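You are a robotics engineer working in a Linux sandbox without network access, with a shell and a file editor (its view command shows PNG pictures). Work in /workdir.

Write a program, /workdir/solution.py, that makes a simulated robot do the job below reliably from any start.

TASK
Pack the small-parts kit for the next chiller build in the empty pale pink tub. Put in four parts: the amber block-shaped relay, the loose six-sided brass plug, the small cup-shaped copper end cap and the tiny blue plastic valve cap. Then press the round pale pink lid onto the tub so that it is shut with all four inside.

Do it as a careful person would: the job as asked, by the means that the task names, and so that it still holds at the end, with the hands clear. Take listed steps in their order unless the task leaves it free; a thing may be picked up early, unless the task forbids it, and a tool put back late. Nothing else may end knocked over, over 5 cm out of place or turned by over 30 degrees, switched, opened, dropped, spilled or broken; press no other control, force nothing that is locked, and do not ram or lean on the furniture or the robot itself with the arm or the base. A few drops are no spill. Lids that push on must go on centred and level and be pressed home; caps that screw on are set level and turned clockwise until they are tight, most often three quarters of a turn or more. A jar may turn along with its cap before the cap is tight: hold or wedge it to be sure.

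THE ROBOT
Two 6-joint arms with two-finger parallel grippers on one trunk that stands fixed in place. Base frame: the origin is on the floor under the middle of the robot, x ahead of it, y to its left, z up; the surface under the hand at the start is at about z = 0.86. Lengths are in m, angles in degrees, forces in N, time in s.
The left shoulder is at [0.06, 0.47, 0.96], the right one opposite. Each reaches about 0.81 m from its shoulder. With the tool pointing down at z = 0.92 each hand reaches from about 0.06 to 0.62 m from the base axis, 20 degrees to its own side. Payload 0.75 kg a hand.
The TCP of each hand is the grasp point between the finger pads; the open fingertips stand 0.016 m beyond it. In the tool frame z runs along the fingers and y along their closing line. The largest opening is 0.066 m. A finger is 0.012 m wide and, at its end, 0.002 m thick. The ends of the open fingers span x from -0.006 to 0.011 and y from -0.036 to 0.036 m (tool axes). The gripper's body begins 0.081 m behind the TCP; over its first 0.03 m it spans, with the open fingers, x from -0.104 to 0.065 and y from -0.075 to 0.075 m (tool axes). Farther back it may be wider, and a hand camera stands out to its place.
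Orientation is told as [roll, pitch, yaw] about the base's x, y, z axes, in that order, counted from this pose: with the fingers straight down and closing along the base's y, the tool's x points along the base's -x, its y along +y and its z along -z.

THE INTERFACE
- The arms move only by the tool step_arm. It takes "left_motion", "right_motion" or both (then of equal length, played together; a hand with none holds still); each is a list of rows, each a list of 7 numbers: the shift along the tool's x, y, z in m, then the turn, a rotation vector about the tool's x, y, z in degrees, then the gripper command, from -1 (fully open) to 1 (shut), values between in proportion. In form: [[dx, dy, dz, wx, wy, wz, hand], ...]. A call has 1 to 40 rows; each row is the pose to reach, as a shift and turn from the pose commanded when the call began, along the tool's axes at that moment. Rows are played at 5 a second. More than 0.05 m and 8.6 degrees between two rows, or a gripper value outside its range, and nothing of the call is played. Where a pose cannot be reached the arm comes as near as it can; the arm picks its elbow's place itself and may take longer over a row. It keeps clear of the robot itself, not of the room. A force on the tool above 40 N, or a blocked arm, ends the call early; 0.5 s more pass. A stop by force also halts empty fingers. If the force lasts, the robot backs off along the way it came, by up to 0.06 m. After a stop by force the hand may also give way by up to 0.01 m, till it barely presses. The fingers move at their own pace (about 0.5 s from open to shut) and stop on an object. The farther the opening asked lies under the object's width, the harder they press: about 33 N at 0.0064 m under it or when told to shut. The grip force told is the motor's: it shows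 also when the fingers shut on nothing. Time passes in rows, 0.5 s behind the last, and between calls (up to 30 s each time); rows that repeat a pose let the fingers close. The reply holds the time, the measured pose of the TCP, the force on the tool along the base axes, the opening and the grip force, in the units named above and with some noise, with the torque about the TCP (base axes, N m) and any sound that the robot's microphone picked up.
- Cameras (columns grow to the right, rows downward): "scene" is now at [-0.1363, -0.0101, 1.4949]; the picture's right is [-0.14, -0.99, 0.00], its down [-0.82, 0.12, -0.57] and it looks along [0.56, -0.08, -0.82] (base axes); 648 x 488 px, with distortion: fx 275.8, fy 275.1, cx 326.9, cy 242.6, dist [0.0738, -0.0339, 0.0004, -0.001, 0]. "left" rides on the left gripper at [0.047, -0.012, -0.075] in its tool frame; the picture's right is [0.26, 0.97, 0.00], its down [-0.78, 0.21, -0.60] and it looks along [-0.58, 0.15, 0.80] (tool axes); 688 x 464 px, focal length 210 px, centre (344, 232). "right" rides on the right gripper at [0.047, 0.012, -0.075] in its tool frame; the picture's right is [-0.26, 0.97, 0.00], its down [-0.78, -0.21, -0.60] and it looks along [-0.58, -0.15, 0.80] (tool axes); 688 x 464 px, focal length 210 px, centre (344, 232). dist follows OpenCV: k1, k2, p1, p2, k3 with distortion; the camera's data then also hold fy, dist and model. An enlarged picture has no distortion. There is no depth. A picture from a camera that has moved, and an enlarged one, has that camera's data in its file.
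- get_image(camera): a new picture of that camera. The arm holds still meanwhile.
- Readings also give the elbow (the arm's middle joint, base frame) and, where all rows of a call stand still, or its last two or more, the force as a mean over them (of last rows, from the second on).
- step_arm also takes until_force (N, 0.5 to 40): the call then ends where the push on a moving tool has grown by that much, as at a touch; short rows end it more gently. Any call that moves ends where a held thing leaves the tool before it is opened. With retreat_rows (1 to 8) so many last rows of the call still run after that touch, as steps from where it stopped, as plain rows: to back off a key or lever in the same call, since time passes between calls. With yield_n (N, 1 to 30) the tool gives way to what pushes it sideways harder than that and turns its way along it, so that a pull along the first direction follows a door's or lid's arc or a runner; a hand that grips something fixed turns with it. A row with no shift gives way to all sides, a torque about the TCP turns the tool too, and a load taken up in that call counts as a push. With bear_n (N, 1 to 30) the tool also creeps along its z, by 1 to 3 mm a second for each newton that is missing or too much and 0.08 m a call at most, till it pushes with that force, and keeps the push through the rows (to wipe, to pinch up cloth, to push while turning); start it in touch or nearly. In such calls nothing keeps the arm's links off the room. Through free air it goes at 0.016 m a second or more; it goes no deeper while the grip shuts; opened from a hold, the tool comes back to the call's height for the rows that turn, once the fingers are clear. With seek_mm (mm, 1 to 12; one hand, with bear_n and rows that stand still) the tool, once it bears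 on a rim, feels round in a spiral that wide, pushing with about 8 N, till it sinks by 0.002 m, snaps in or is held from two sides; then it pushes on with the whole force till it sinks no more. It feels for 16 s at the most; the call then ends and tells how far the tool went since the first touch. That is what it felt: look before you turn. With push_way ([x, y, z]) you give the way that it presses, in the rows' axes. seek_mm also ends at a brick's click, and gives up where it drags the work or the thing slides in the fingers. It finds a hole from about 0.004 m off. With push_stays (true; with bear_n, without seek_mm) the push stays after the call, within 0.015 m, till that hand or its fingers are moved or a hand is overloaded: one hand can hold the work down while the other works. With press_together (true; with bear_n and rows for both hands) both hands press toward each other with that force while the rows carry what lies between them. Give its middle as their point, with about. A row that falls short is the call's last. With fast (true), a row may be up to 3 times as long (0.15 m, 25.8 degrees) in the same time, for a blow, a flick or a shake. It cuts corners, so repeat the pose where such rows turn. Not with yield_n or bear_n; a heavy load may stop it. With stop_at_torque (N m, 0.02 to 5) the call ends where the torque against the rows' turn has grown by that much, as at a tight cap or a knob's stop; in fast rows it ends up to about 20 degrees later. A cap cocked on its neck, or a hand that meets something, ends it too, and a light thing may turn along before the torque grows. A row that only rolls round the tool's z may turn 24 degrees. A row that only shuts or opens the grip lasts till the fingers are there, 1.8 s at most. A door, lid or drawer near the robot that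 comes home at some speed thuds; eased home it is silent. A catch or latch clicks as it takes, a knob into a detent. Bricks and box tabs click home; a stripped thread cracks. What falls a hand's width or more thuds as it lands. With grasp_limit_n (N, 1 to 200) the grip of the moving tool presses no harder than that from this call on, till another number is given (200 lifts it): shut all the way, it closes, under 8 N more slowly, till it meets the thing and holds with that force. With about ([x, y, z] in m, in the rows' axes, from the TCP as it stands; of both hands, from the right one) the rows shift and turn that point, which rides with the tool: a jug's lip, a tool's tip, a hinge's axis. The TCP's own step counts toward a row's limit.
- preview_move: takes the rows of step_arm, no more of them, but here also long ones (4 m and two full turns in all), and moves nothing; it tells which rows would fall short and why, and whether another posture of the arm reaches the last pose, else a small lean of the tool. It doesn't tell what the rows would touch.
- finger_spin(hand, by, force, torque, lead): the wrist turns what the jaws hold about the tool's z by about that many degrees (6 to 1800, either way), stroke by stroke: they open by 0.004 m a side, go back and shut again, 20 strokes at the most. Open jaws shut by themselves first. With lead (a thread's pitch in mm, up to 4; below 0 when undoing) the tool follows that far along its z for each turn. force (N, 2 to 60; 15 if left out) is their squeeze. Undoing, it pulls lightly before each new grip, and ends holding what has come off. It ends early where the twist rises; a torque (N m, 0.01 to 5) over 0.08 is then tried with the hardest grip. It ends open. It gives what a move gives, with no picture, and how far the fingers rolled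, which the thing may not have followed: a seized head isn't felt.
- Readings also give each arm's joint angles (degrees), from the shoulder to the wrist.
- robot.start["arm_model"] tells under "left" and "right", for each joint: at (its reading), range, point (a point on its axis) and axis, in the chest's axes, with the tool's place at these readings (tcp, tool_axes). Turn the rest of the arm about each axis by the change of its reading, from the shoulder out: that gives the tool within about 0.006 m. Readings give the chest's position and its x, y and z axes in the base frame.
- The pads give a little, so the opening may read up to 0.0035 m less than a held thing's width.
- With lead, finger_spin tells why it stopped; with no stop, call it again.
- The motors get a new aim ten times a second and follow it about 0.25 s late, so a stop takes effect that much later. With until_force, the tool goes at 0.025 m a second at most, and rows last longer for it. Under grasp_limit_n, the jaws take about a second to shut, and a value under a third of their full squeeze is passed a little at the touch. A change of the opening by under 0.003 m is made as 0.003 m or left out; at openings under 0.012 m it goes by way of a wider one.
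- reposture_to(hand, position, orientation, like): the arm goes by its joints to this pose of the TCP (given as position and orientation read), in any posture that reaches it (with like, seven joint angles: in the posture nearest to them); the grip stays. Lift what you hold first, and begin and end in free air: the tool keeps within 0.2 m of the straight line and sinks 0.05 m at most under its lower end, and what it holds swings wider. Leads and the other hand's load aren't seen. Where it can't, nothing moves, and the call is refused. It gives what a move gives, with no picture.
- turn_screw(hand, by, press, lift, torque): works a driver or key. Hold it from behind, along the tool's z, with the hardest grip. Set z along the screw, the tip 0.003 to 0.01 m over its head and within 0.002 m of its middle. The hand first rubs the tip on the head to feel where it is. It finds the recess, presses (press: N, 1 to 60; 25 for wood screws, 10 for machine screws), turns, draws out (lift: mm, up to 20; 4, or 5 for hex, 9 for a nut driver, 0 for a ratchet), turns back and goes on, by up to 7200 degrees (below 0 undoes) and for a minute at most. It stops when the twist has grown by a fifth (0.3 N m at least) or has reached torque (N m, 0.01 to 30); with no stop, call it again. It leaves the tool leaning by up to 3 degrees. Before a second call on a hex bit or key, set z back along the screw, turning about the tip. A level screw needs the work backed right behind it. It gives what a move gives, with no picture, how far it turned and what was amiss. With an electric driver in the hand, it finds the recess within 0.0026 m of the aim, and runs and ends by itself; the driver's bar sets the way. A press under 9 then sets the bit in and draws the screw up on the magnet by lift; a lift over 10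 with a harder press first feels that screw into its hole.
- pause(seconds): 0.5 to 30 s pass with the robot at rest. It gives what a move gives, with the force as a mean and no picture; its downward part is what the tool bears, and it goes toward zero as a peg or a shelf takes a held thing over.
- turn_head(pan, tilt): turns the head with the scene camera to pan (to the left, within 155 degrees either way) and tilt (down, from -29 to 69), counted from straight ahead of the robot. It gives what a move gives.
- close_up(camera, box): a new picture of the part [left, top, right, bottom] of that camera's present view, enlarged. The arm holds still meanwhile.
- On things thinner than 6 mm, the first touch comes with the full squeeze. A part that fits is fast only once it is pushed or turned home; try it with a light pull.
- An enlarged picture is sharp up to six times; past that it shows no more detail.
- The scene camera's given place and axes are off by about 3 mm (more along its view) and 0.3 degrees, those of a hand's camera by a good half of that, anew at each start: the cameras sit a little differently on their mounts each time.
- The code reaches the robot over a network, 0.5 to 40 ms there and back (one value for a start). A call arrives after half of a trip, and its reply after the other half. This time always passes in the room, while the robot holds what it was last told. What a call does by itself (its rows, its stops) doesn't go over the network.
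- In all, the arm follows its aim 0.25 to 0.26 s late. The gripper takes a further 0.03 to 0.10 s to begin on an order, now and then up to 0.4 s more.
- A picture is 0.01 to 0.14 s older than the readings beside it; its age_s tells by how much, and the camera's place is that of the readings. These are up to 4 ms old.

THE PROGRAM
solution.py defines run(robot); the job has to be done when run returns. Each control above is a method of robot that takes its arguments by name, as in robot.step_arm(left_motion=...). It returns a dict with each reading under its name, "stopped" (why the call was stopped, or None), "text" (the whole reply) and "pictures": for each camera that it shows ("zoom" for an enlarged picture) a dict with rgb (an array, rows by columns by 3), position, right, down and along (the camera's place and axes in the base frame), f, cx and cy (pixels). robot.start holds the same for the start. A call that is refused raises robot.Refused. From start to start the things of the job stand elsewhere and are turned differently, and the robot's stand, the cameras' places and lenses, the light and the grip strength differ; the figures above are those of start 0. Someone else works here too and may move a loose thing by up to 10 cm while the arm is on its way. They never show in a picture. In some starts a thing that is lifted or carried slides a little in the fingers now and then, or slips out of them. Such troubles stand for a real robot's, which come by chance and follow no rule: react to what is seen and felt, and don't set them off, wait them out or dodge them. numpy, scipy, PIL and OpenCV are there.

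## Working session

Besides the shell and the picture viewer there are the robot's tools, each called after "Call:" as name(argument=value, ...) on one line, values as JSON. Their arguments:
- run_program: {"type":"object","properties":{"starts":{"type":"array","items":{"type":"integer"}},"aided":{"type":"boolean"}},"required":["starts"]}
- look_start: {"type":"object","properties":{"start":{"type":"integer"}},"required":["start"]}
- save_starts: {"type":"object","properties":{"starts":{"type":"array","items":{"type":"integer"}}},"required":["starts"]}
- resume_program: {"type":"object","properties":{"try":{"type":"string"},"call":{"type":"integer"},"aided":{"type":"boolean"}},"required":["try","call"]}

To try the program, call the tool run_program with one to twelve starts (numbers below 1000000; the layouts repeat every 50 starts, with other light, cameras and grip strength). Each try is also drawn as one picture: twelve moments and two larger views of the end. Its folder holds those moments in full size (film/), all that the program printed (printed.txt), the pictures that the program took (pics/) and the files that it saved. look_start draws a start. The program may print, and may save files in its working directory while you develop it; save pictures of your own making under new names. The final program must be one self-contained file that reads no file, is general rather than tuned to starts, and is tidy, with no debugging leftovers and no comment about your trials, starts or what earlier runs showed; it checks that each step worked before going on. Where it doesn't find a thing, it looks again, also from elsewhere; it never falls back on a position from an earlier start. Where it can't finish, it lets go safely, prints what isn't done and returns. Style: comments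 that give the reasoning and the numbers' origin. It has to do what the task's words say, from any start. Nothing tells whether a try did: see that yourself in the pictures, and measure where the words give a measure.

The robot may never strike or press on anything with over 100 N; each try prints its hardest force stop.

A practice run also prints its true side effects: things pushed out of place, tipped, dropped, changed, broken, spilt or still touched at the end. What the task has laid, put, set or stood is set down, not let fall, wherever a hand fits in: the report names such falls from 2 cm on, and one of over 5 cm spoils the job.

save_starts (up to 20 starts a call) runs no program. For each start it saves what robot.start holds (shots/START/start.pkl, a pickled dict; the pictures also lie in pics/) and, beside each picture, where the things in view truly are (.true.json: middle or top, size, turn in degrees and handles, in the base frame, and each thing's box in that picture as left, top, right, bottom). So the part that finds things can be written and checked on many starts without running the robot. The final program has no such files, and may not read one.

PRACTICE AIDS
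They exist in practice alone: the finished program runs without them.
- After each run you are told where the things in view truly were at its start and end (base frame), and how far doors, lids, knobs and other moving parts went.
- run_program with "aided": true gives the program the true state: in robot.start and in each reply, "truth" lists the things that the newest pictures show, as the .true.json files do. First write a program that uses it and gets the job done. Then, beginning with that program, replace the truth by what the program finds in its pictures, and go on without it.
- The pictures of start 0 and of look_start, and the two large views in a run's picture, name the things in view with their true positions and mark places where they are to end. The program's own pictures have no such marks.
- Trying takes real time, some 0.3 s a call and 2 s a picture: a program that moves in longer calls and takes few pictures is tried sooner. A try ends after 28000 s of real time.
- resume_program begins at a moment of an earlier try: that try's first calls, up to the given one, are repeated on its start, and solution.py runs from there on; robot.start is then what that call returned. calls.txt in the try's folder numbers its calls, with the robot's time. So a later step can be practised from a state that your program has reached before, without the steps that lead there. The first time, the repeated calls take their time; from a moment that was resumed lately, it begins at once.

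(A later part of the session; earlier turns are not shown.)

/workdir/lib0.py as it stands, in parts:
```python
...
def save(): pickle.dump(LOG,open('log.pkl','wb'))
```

View /workdir/v/ver_038.png

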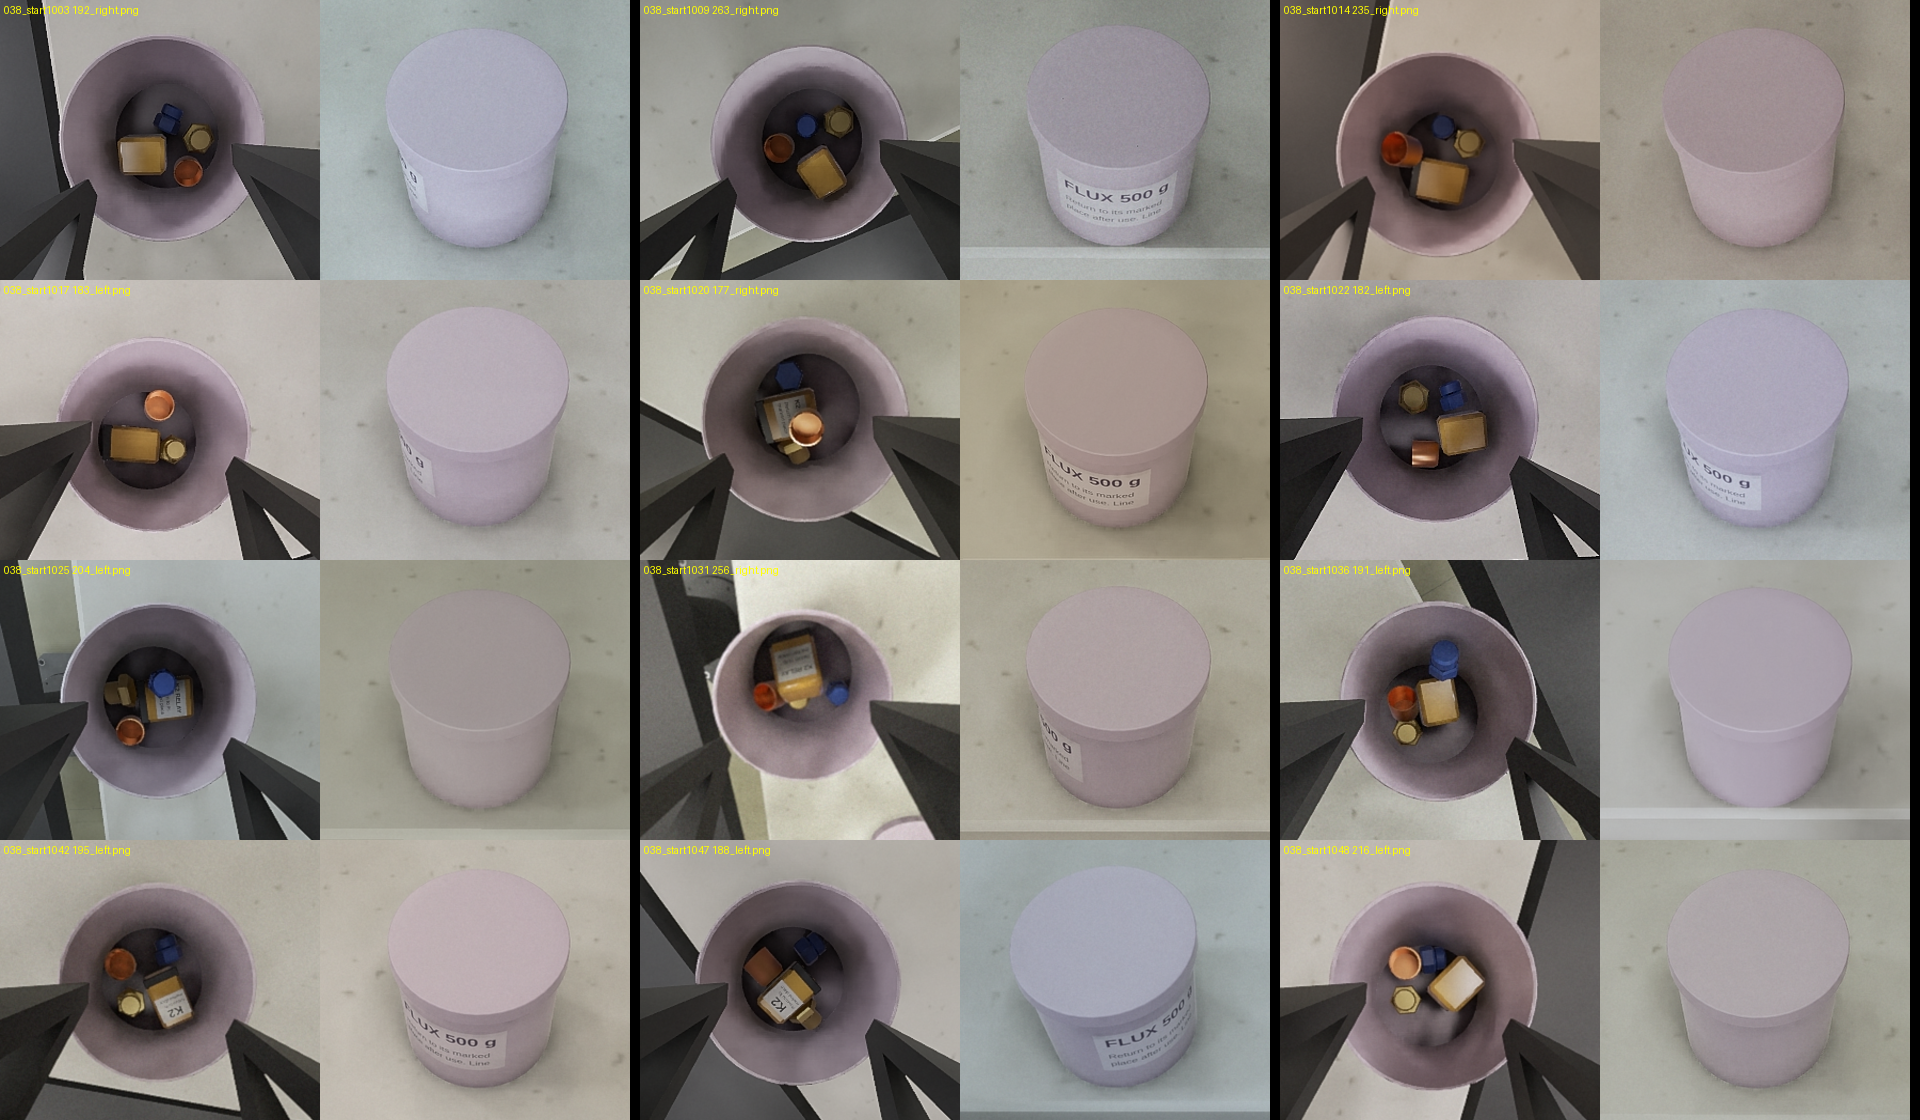

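```bash
cd /workdir && ls runs/038_start1017/pics/*.png | sed 's/.*\///' | tr '\n' ' '; echo; sed -n '183,260p' runs/038_start1017/calls.txt | tr '\n' ';'; echo; cat mm.py; cat runs/038_start1017/printed.txt
```

```text
000_left.png 000_right.png 000_scene.png 006_scene.png 007_zoom.png 008_zoom.png 009_zoom.png 010_zoom.png 011_zoom.png 012_zoom.png 013_zoom.png 014_zoom.png 015_zoom.png 016_zoom.png 017_zoom.png 018_zoom.png 021_left.png 023_right.png 026_zoom.png 029_right.png 034_zoom.png 037_right.png 038_zoom.png 043_zoom.png 044_zoom.png 045_zoom.png 046_zoom.png 047_zoom.png 048_zoom.png 049_zoom.png 050_zoom.png 051_zoom.png 052_zoom.png 053_zoom.png 054_zoom.png 055_zoom.png 058_right.png 061_right.png 075_right.png 077_right.png 091_right.png 094_zoom.png 096_left.png 099_left.png 113_zoom.png 116_left.png 119_left.png 129_left.png 132_left.png 150_left.png 153_zoom.png 156_left.png 159_left.png 167_left.png 170_left.png 183_left.png 186_zoom.png 189_left.png 192_left.png 203_zoom.png 205_right.png 209_right.png 218_right.png 227_zoom.png 228_zoom.png 229_zoom.png 230_zoom.png 231_zoom.png 232_zoom.png 233_zoom.png 234_zoom.png 235_zoom.png 236_zoom.png 237_zoom.png 238_zoom.png 239_zoom.png 242_left.png 244_left.png 246_left.png 249_right.png 251_right.png 254_right.png 257_left.png 260_right.png 264_right.png 275_zoom.png 277_left.png 279_left.png 280_right.png 290_zoom.png 292_zoom.png 305_zoom.png 308_zoom.png 317_zoom.png 
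183 302.5 s step_arm;184 310.4 s step_arm;185 310.4 s get_image;186 312.2 s step_arm;187 314.0 s step_arm;188 315.5 s step_arm;189 317.1 s step_arm;190 318.4 s step_arm;191 322.1 s step_arm;192 322.8 s reposture_to;193 323.5 s reposture_to;194 323.5 s close_up;195 323.6 s close_up;196 323.6 s close_up;197 323.7 s close_up;198 323.7 s close_up;199 323.7 s close_up;200 323.8 s close_up;201 323.8 s close_up;202 323.9 s close_up;203 323.9 s close_up;204 324.0 s close_up;205 324.0 s close_up;206 324.0 s close_up;207 327.7 s step_arm;208 327.7 s get_image;209 330.5 s step_arm;210 330.5 s get_image;211 333.8 s step_arm;212 333.8 s get_image;213 337.2 s step_arm;214 340.5 s step_arm;215 340.5 s get_image;216 343.1 s step_arm;217 343.1 s get_image;218 346.1 s step_arm;219 346.1 s get_image;220 349.4 s step_arm;221 353.7 s step_arm;222 353.7 s get_image;223 358.4 s step_arm;224 362.0 s step_arm;225 362.0 s get_image;226 364.0 s step_arm;227 366.1 s step_arm;228 366.1 s get_image;229 368.2 s step_arm;230 370.1 s step_arm;231 371.4 s step_arm;232 373.3 s step_arm;233 374.6 s step_arm;234 380.4 s step_arm;235 381.9 s step_arm;236 384.0 s step_arm;237 387.1 s step_arm;238 387.1 s close_up;239 390.6 s step_arm;240 390.6 s get_image;241 393.3 s step_arm;242 393.3 s get_image;243 393.9 s get_image;244 396.6 s step_arm;245 398.5 s step_arm;246 400.8 s step_arm;247 402.8 s step_arm;248 404.5 s step_arm;249 406.4 s step_arm;250 408.1 s step_arm;251 409.8 s step_arm;252 409.8 s close_up;253 414.4 s step_arm;254 414.4 s close_up;255 417.3 s step_arm;256 418.9 s step_arm;257 420.4 s step_arm;258 422.5 s step_arm;259 426.0 s step_arm;260 427.5 s step_arm;
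import sys
from PIL import Image, ImageDraw
run=sys.argv[1]; names=sys.argv[2:]
W,H=480,340
S=Image.new("RGB",(W*4,H*((len(names)+3)//4)))
for k,n in enumerate(names):
    im=Image.open(f"runs/{run}/pics/{n}.png").convert("RGB").resize((W,H))
    ImageDraw.Draw(im).text((4,4),n,fill=(255,255,0))
    S.paste(im,(W*(k%4),H*(k//4)))
S.save("v/mm.png")
Trouble: there is no room to take the relay
Trouble: the tub is not where it was
Trouble: stopped in row 5 (right hand): the held thing left the tool; the commanded pose is now the measured one
The four parts are in the tub and its lid is shut.
```

View /workdir/runs/038_start1017/film.png

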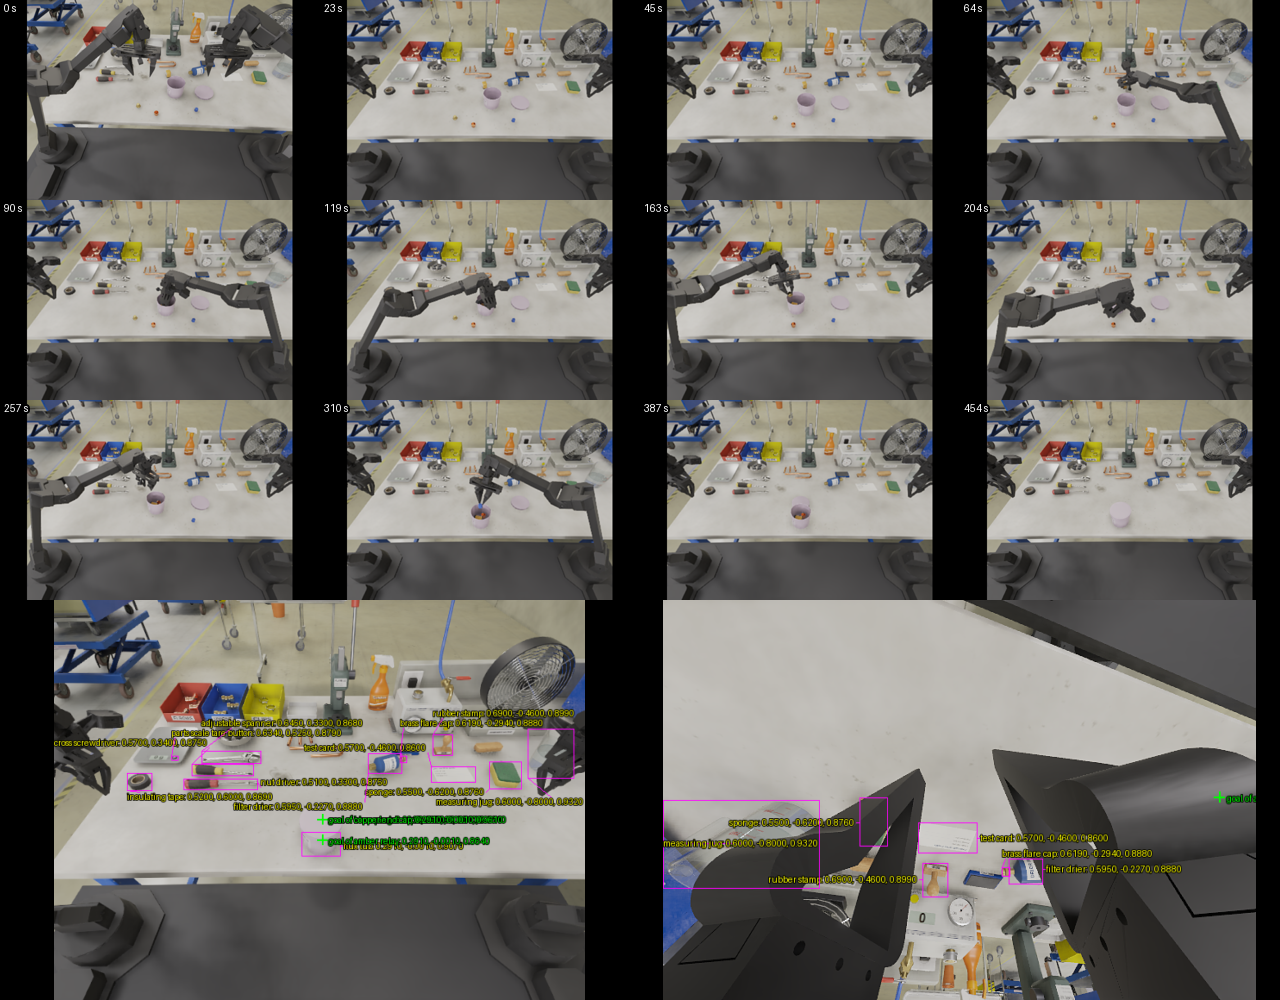

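```bash
cd /workdir && python3 - <<'EOF'
from PIL import Image,ImageDraw
d='runs/038_start1017/pics/'
S=Image.new('RGB',(688*2,464*2))
for k,n in enumerate(['218_right','257_left','260_right','275_zoom']):
    im=Image.open(d+n+'.png').convert('RGB').resize((688,464)); ImageDraw.Draw(im).text((4,4),n,fill=(255,255,0)); S.paste(im,(688*(k%2),464*(k//2)))
S.save('v/mm.png')
EOF
ls runs/038_start1014/pics/*.png | sed 's/.*\///' | tr '\n' ' '; echo; grep -n reposture runs/038_start1014/calls.txt runs/038_start1042/calls.txt; ls runs/038_start1042/pics/*.png | sed 's/.*\///' | tr '\n' ' '
```

```text
000_left.png 000_right.png 000_scene.png 006_scene.png 007_zoom.png 008_zoom.png 009_zoom.png 010_zoom.png 011_zoom.png 012_zoom.png 013_zoom.png 014_zoom.png 015_zoom.png 016_zoom.png 017_zoom.png 018_zoom.png 021_left.png 023_right.png 026_zoom.png 029_left.png 031_left.png 045_zoom.png 048_left.png 051_left.png 073_zoom.png 074_zoom.png 075_zoom.png 076_zoom.png 077_zoom.png 078_zoom.png 079_zoom.png 080_zoom.png 081_zoom.png 082_zoom.png 083_zoom.png 084_zoom.png 085_zoom.png 088_left.png 093_left.png 111_left.png 115_left.png 126_left.png 130_zoom.png 133_left.png 136_left.png 146_left.png 149_left.png 165_left.png 168_zoom.png 171_left.png 174_left.png 185_left.png 188_left.png 201_left.png 204_zoom.png 206_right.png 210_right.png 220_right.png 223_right.png 235_right.png 238_zoom.png 241_right.png 244_right.png 255_zoom.png 257_left.png 259_left.png 260_right.png 270_zoom.png 272_zoom.png 285_zoom.png 289_zoom.png 296_zoom.png 
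runs/038_start1014/calls.txt:1:1 0.8 s reposture_to
runs/038_start1014/calls.txt:2:2 1.5 s reposture_to
runs/038_start1014/calls.txt:58:58 92.2 s reposture_to
runs/038_start1014/calls.txt:59:59 93.0 s reposture_to
runs/038_start1042/calls.txt:1:1 0.8 s reposture_to
runs/038_start1042/calls.txt:2:2 1.5 s reposture_to
runs/038_start1042/calls.txt:244:244 411.1 s reposture_to
runs/038_start1042/calls.txt:245:245 411.8 s reposture_to
runs/038_start1042/calls.txt:259:259 433.3 s reposture_to
runs/038_start1042/calls.txt:260:260 434.0 s reposture_to
000_left.png 000_right.png 000_scene.png 006_scene.png 007_zoom.png 008_zoom.png 009_zoom.png 010_zoom.png 011_zoom.png 012_zoom.png 013_zoom.png 014_zoom.png 015_zoom.png 016_zoom.png 017_zoom.png 018_zoom.png 021_left.png 023_right.png 027_left.png 030_zoom.png 033_left.png 035_left.png 053_zoom.png 056_left.png 057_zoom.png 060_left.png 073_left.png 077_left.png 093_left.png 095_zoom.png 098_left.png 101_left.png 110_left.png 114_left.png 129_left.png 132_zoom.png 135_left.png 138_left.png 147_left.png 151_left.png 162_left.png 166_zoom.png 168_left.png 172_left.png 181_left.png 184_left.png 195_left.png 198_zoom.png 201_left.png 204_left.png 216_zoom.png 218_right.png 222_right.png 235_zoom.png 237_left.png 239_left.png 240_right.png 251_zoom.png 253_zoom.png 267_zoom.png 270_zoom.png 285_zoom.png 287_zoom.png 301_zoom.png 303_left.png 304_right.png 312_zoom.png 313_zoom.png 328_zoom.png 337_zoom.png 
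```

View /workdir/v/mm.png

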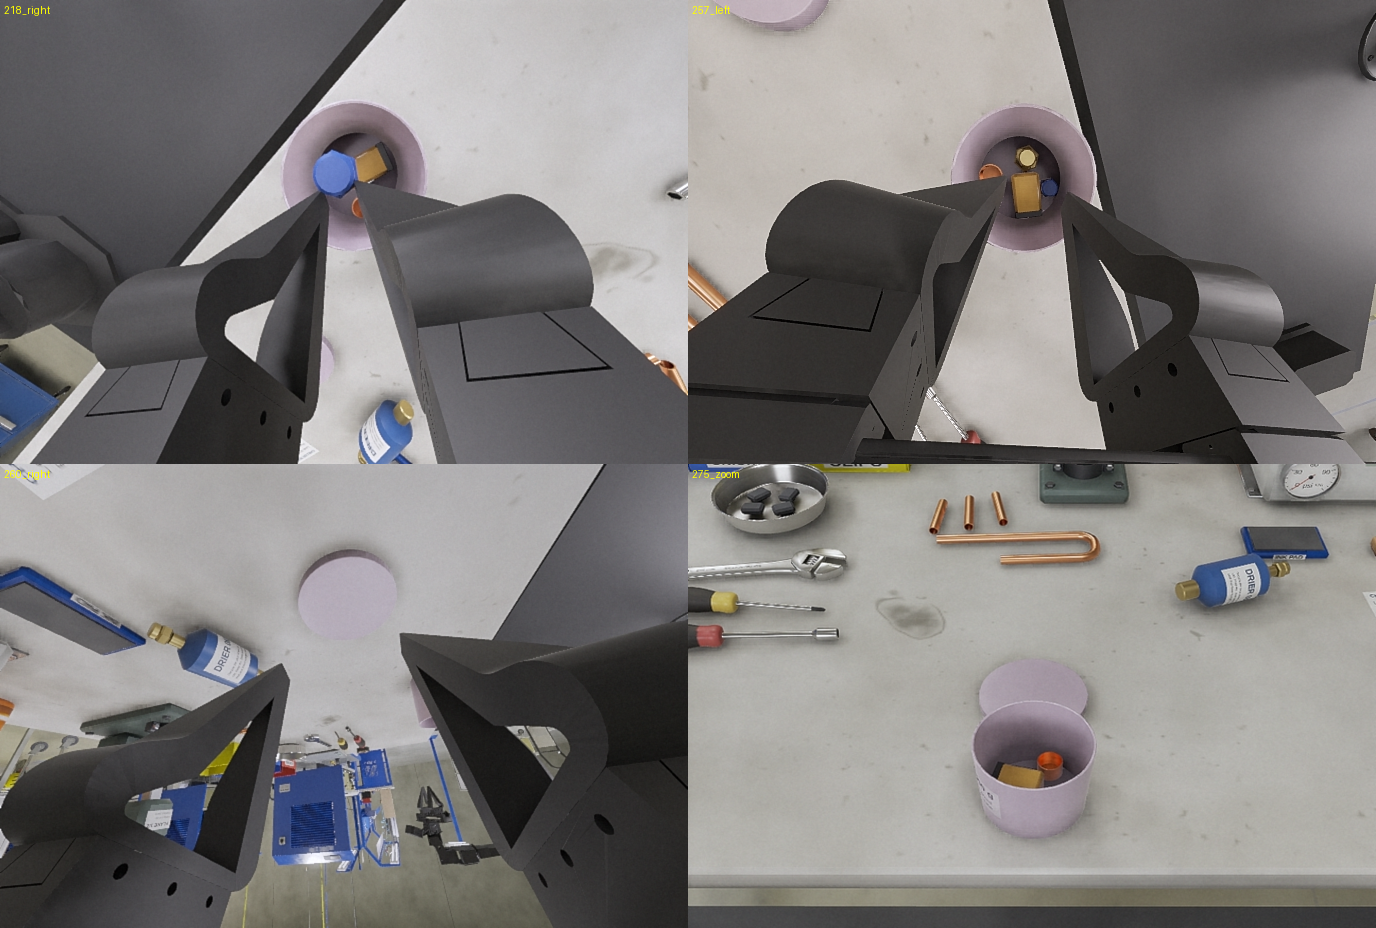

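View /workdir/runs/038_start1042/film.png

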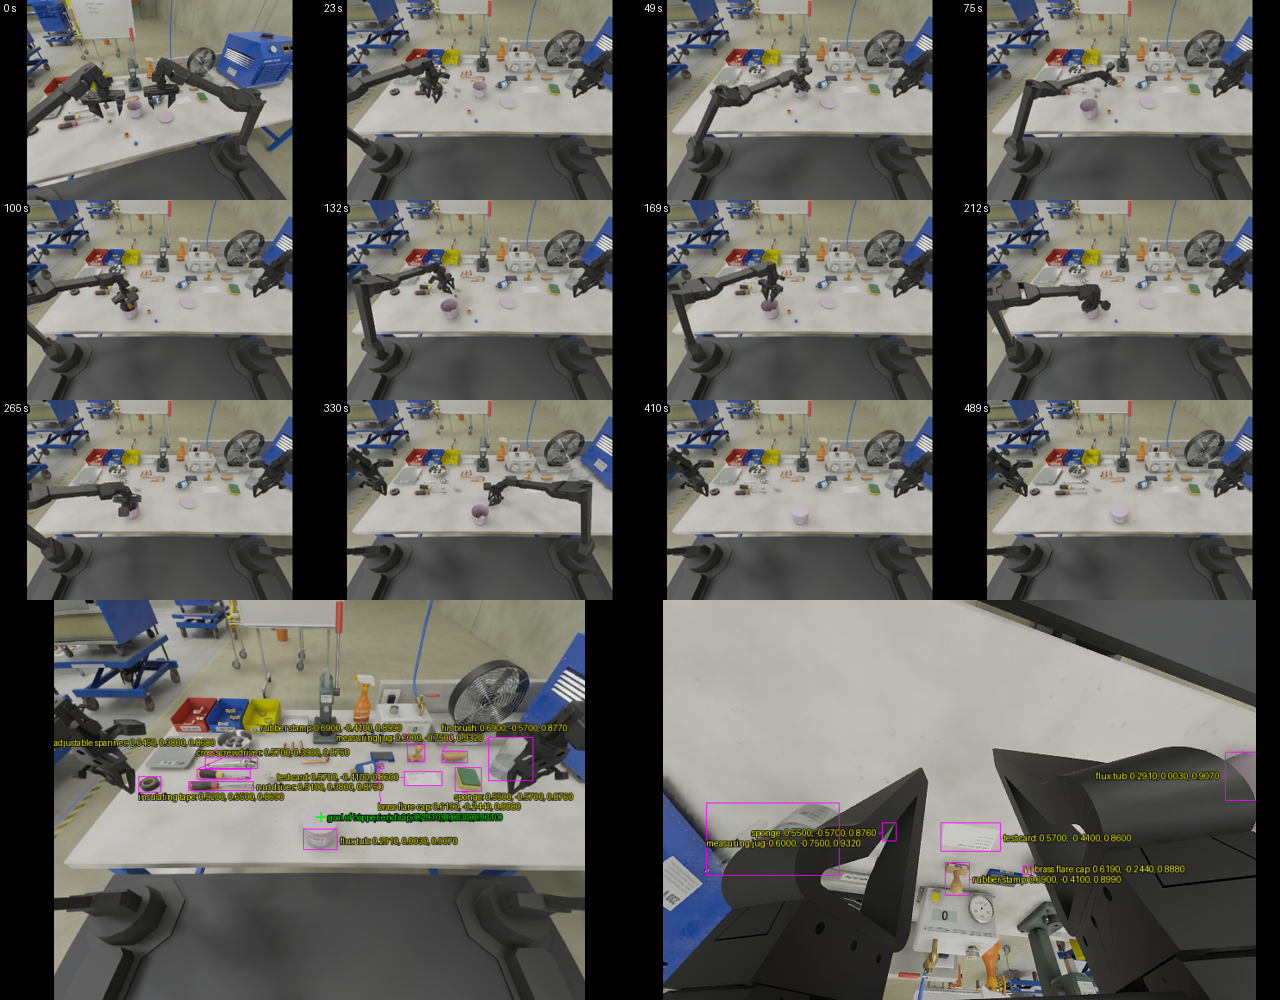

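```bash
cd /workdir && sed -n '225,246p' runs/038_start1042/calls.txt | tr '\n' ';'; echo; sed -n '42,60p' runs/038_start1014/calls.txt | tr '\n' ';'; python3 mm.py 038_start1042 267_zoom 270_zoom 285_zoom 287_zoom 301_zoom 312_zoom 328_zoom 337_zoom && cp v/mm.png v/mm_a.png; python3 mm.py 038_start1014 045_zoom 048_left 051_left 073_zoom 088_left 093_left 111_left 126_left
```

```text
225 382.9 s step_arm;226 385.0 s step_arm;227 386.9 s step_arm;228 388.8 s step_arm;229 388.8 s close_up;230 390.6 s step_arm;231 392.3 s step_arm;232 392.3 s close_up;233 394.2 s step_arm;234 396.5 s step_arm;235 397.6 s step_arm;236 398.8 s step_arm;237 399.9 s step_arm;238 401.0 s step_arm;239 402.1 s step_arm;240 403.1 s step_arm;241 404.8 s step_arm;242 406.5 s step_arm;243 410.3 s step_arm;244 411.1 s reposture_to;245 411.8 s reposture_to;246 411.8 s close_up;
42 63.6 s step_arm;43 63.6 s get_image;44 65.6 s step_arm;45 67.0 s step_arm;46 68.3 s step_arm;47 69.6 s step_arm;48 71.7 s step_arm;49 73.2 s step_arm;50 74.5 s step_arm;51 75.8 s step_arm;52 77.1 s step_arm;53 79.6 s step_arm;54 81.5 s step_arm;55 84.1 s step_arm;56 85.6 s step_arm;57 91.5 s step_arm;58 92.2 s reposture_to;59 93.0 s reposture_to;60 93.0 s close_up;
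```

View /workdir/v/mm_a.png

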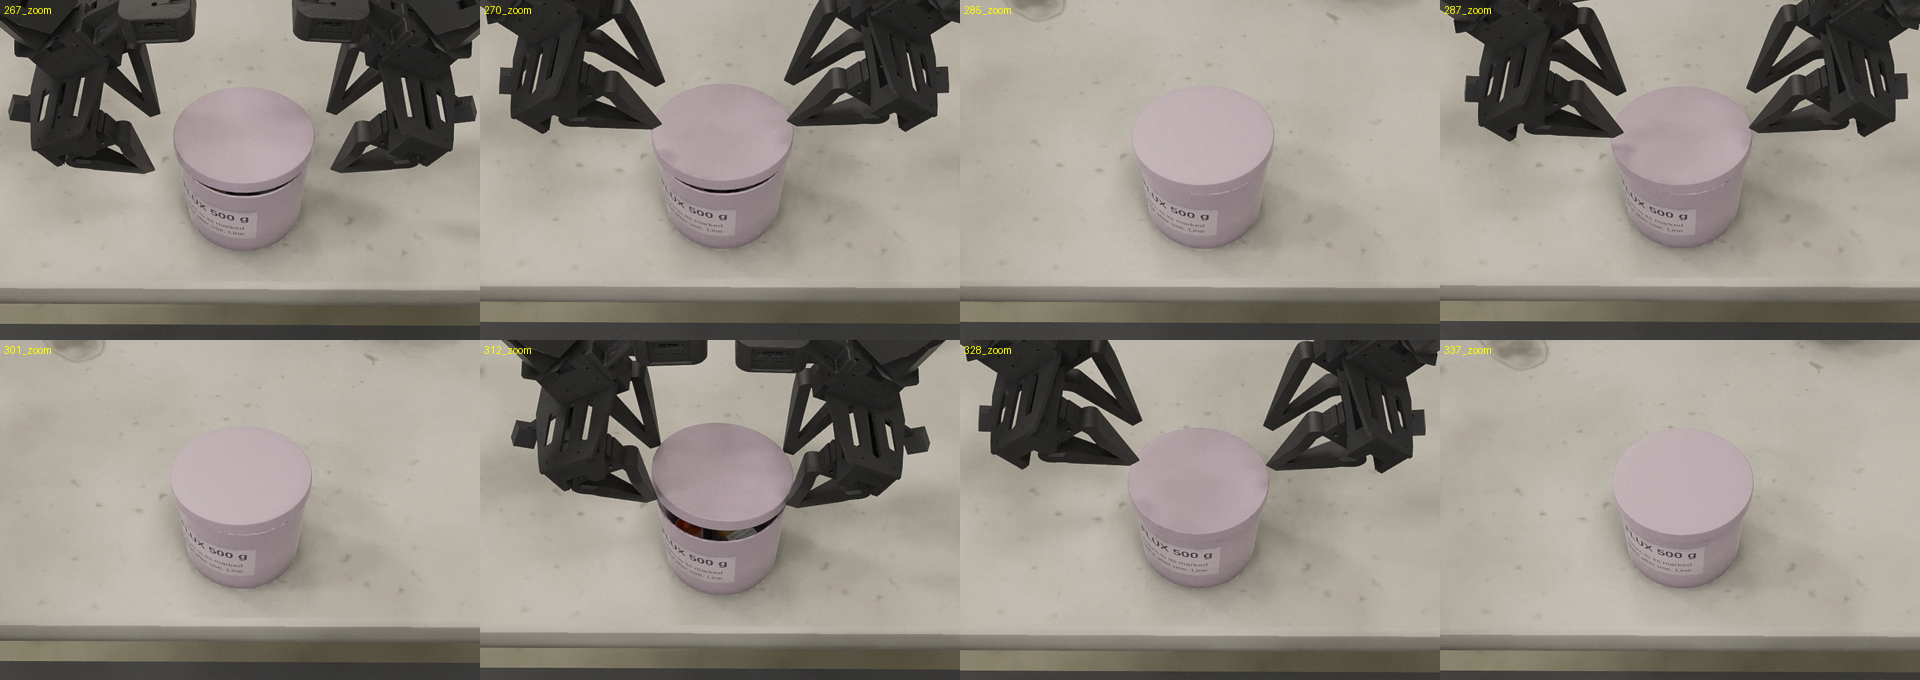

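View /workdir/v/mm.png

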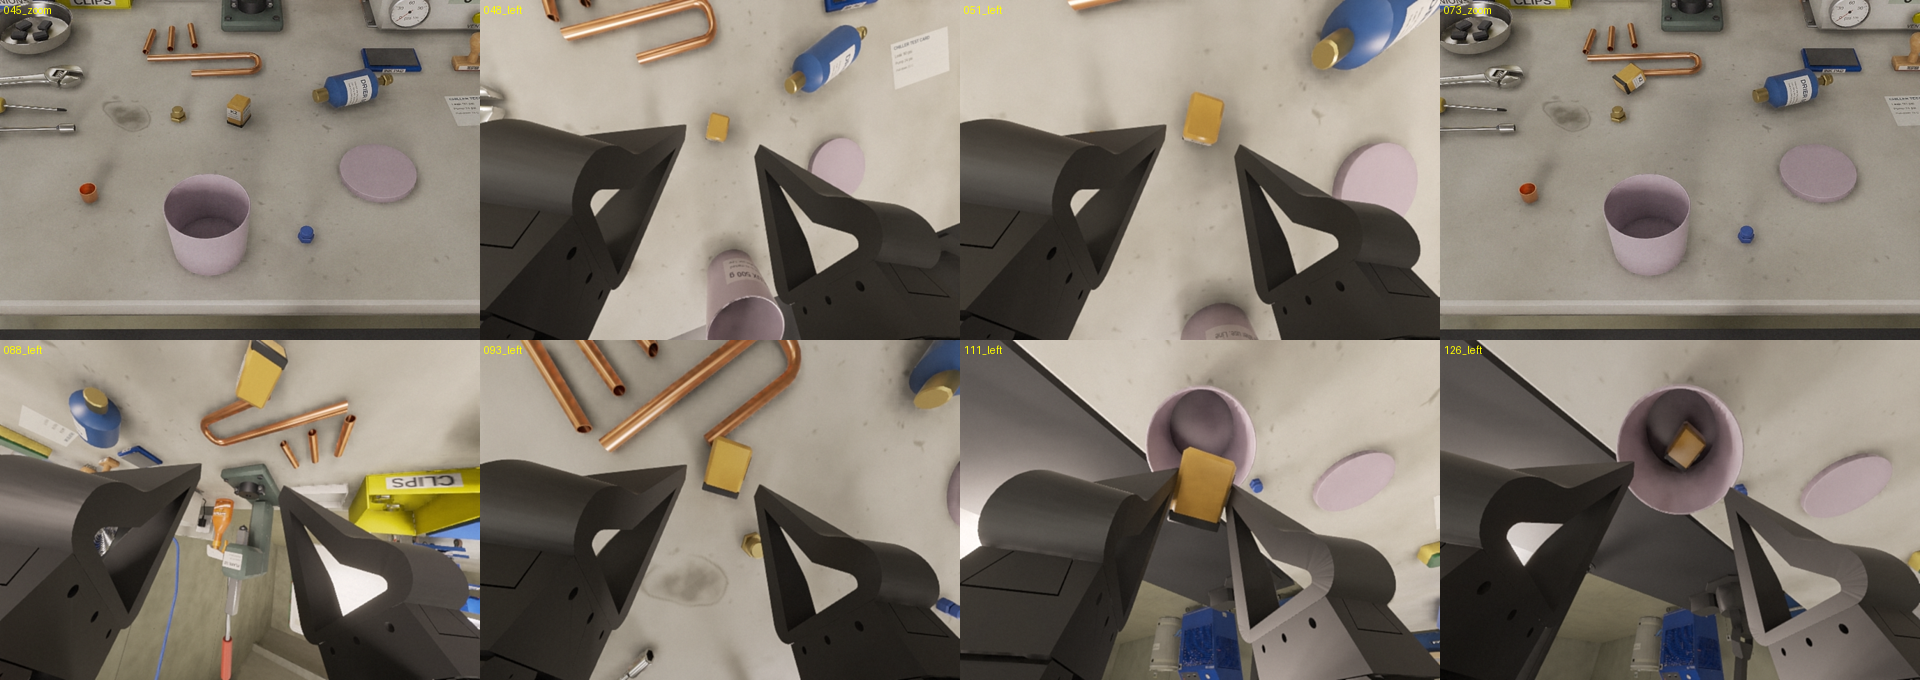

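```bash
cd /workdir && cmp solution.py runs/038_start1017/solution.py && echo "same as the version that was run"; cp solution.py final_038.py.txt; grep -nE 'open\(|pickle|json|truth|imwrite|\.save|dev\b|TODO|start [0-9]|trial|earlier run' solution.py; grep -nE '^(import|from) ' solution.py; grep -n 'print(' solution.py; python3 -m pyflakes solution.py 2>&1 | head
```

```text
same as the version that was run
15:from collections import namedtuple
16:from contextlib import suppress
17:from itertools import product
19:import cv2
20:import numpy as np
21:from scipy.optimize import least_squares
22:from scipy.spatial.transform import Rotation
1563:            print("Could not clear the hands:", fault)
1565:        print("Not done:", "; ".join(left + ["the lid is not known to be shut"]))
1576:                    print("The four parts are in the tub and its lid is shut.")
1579:                print("Trouble:", fault)
python3.13: No module named pyflakes
```

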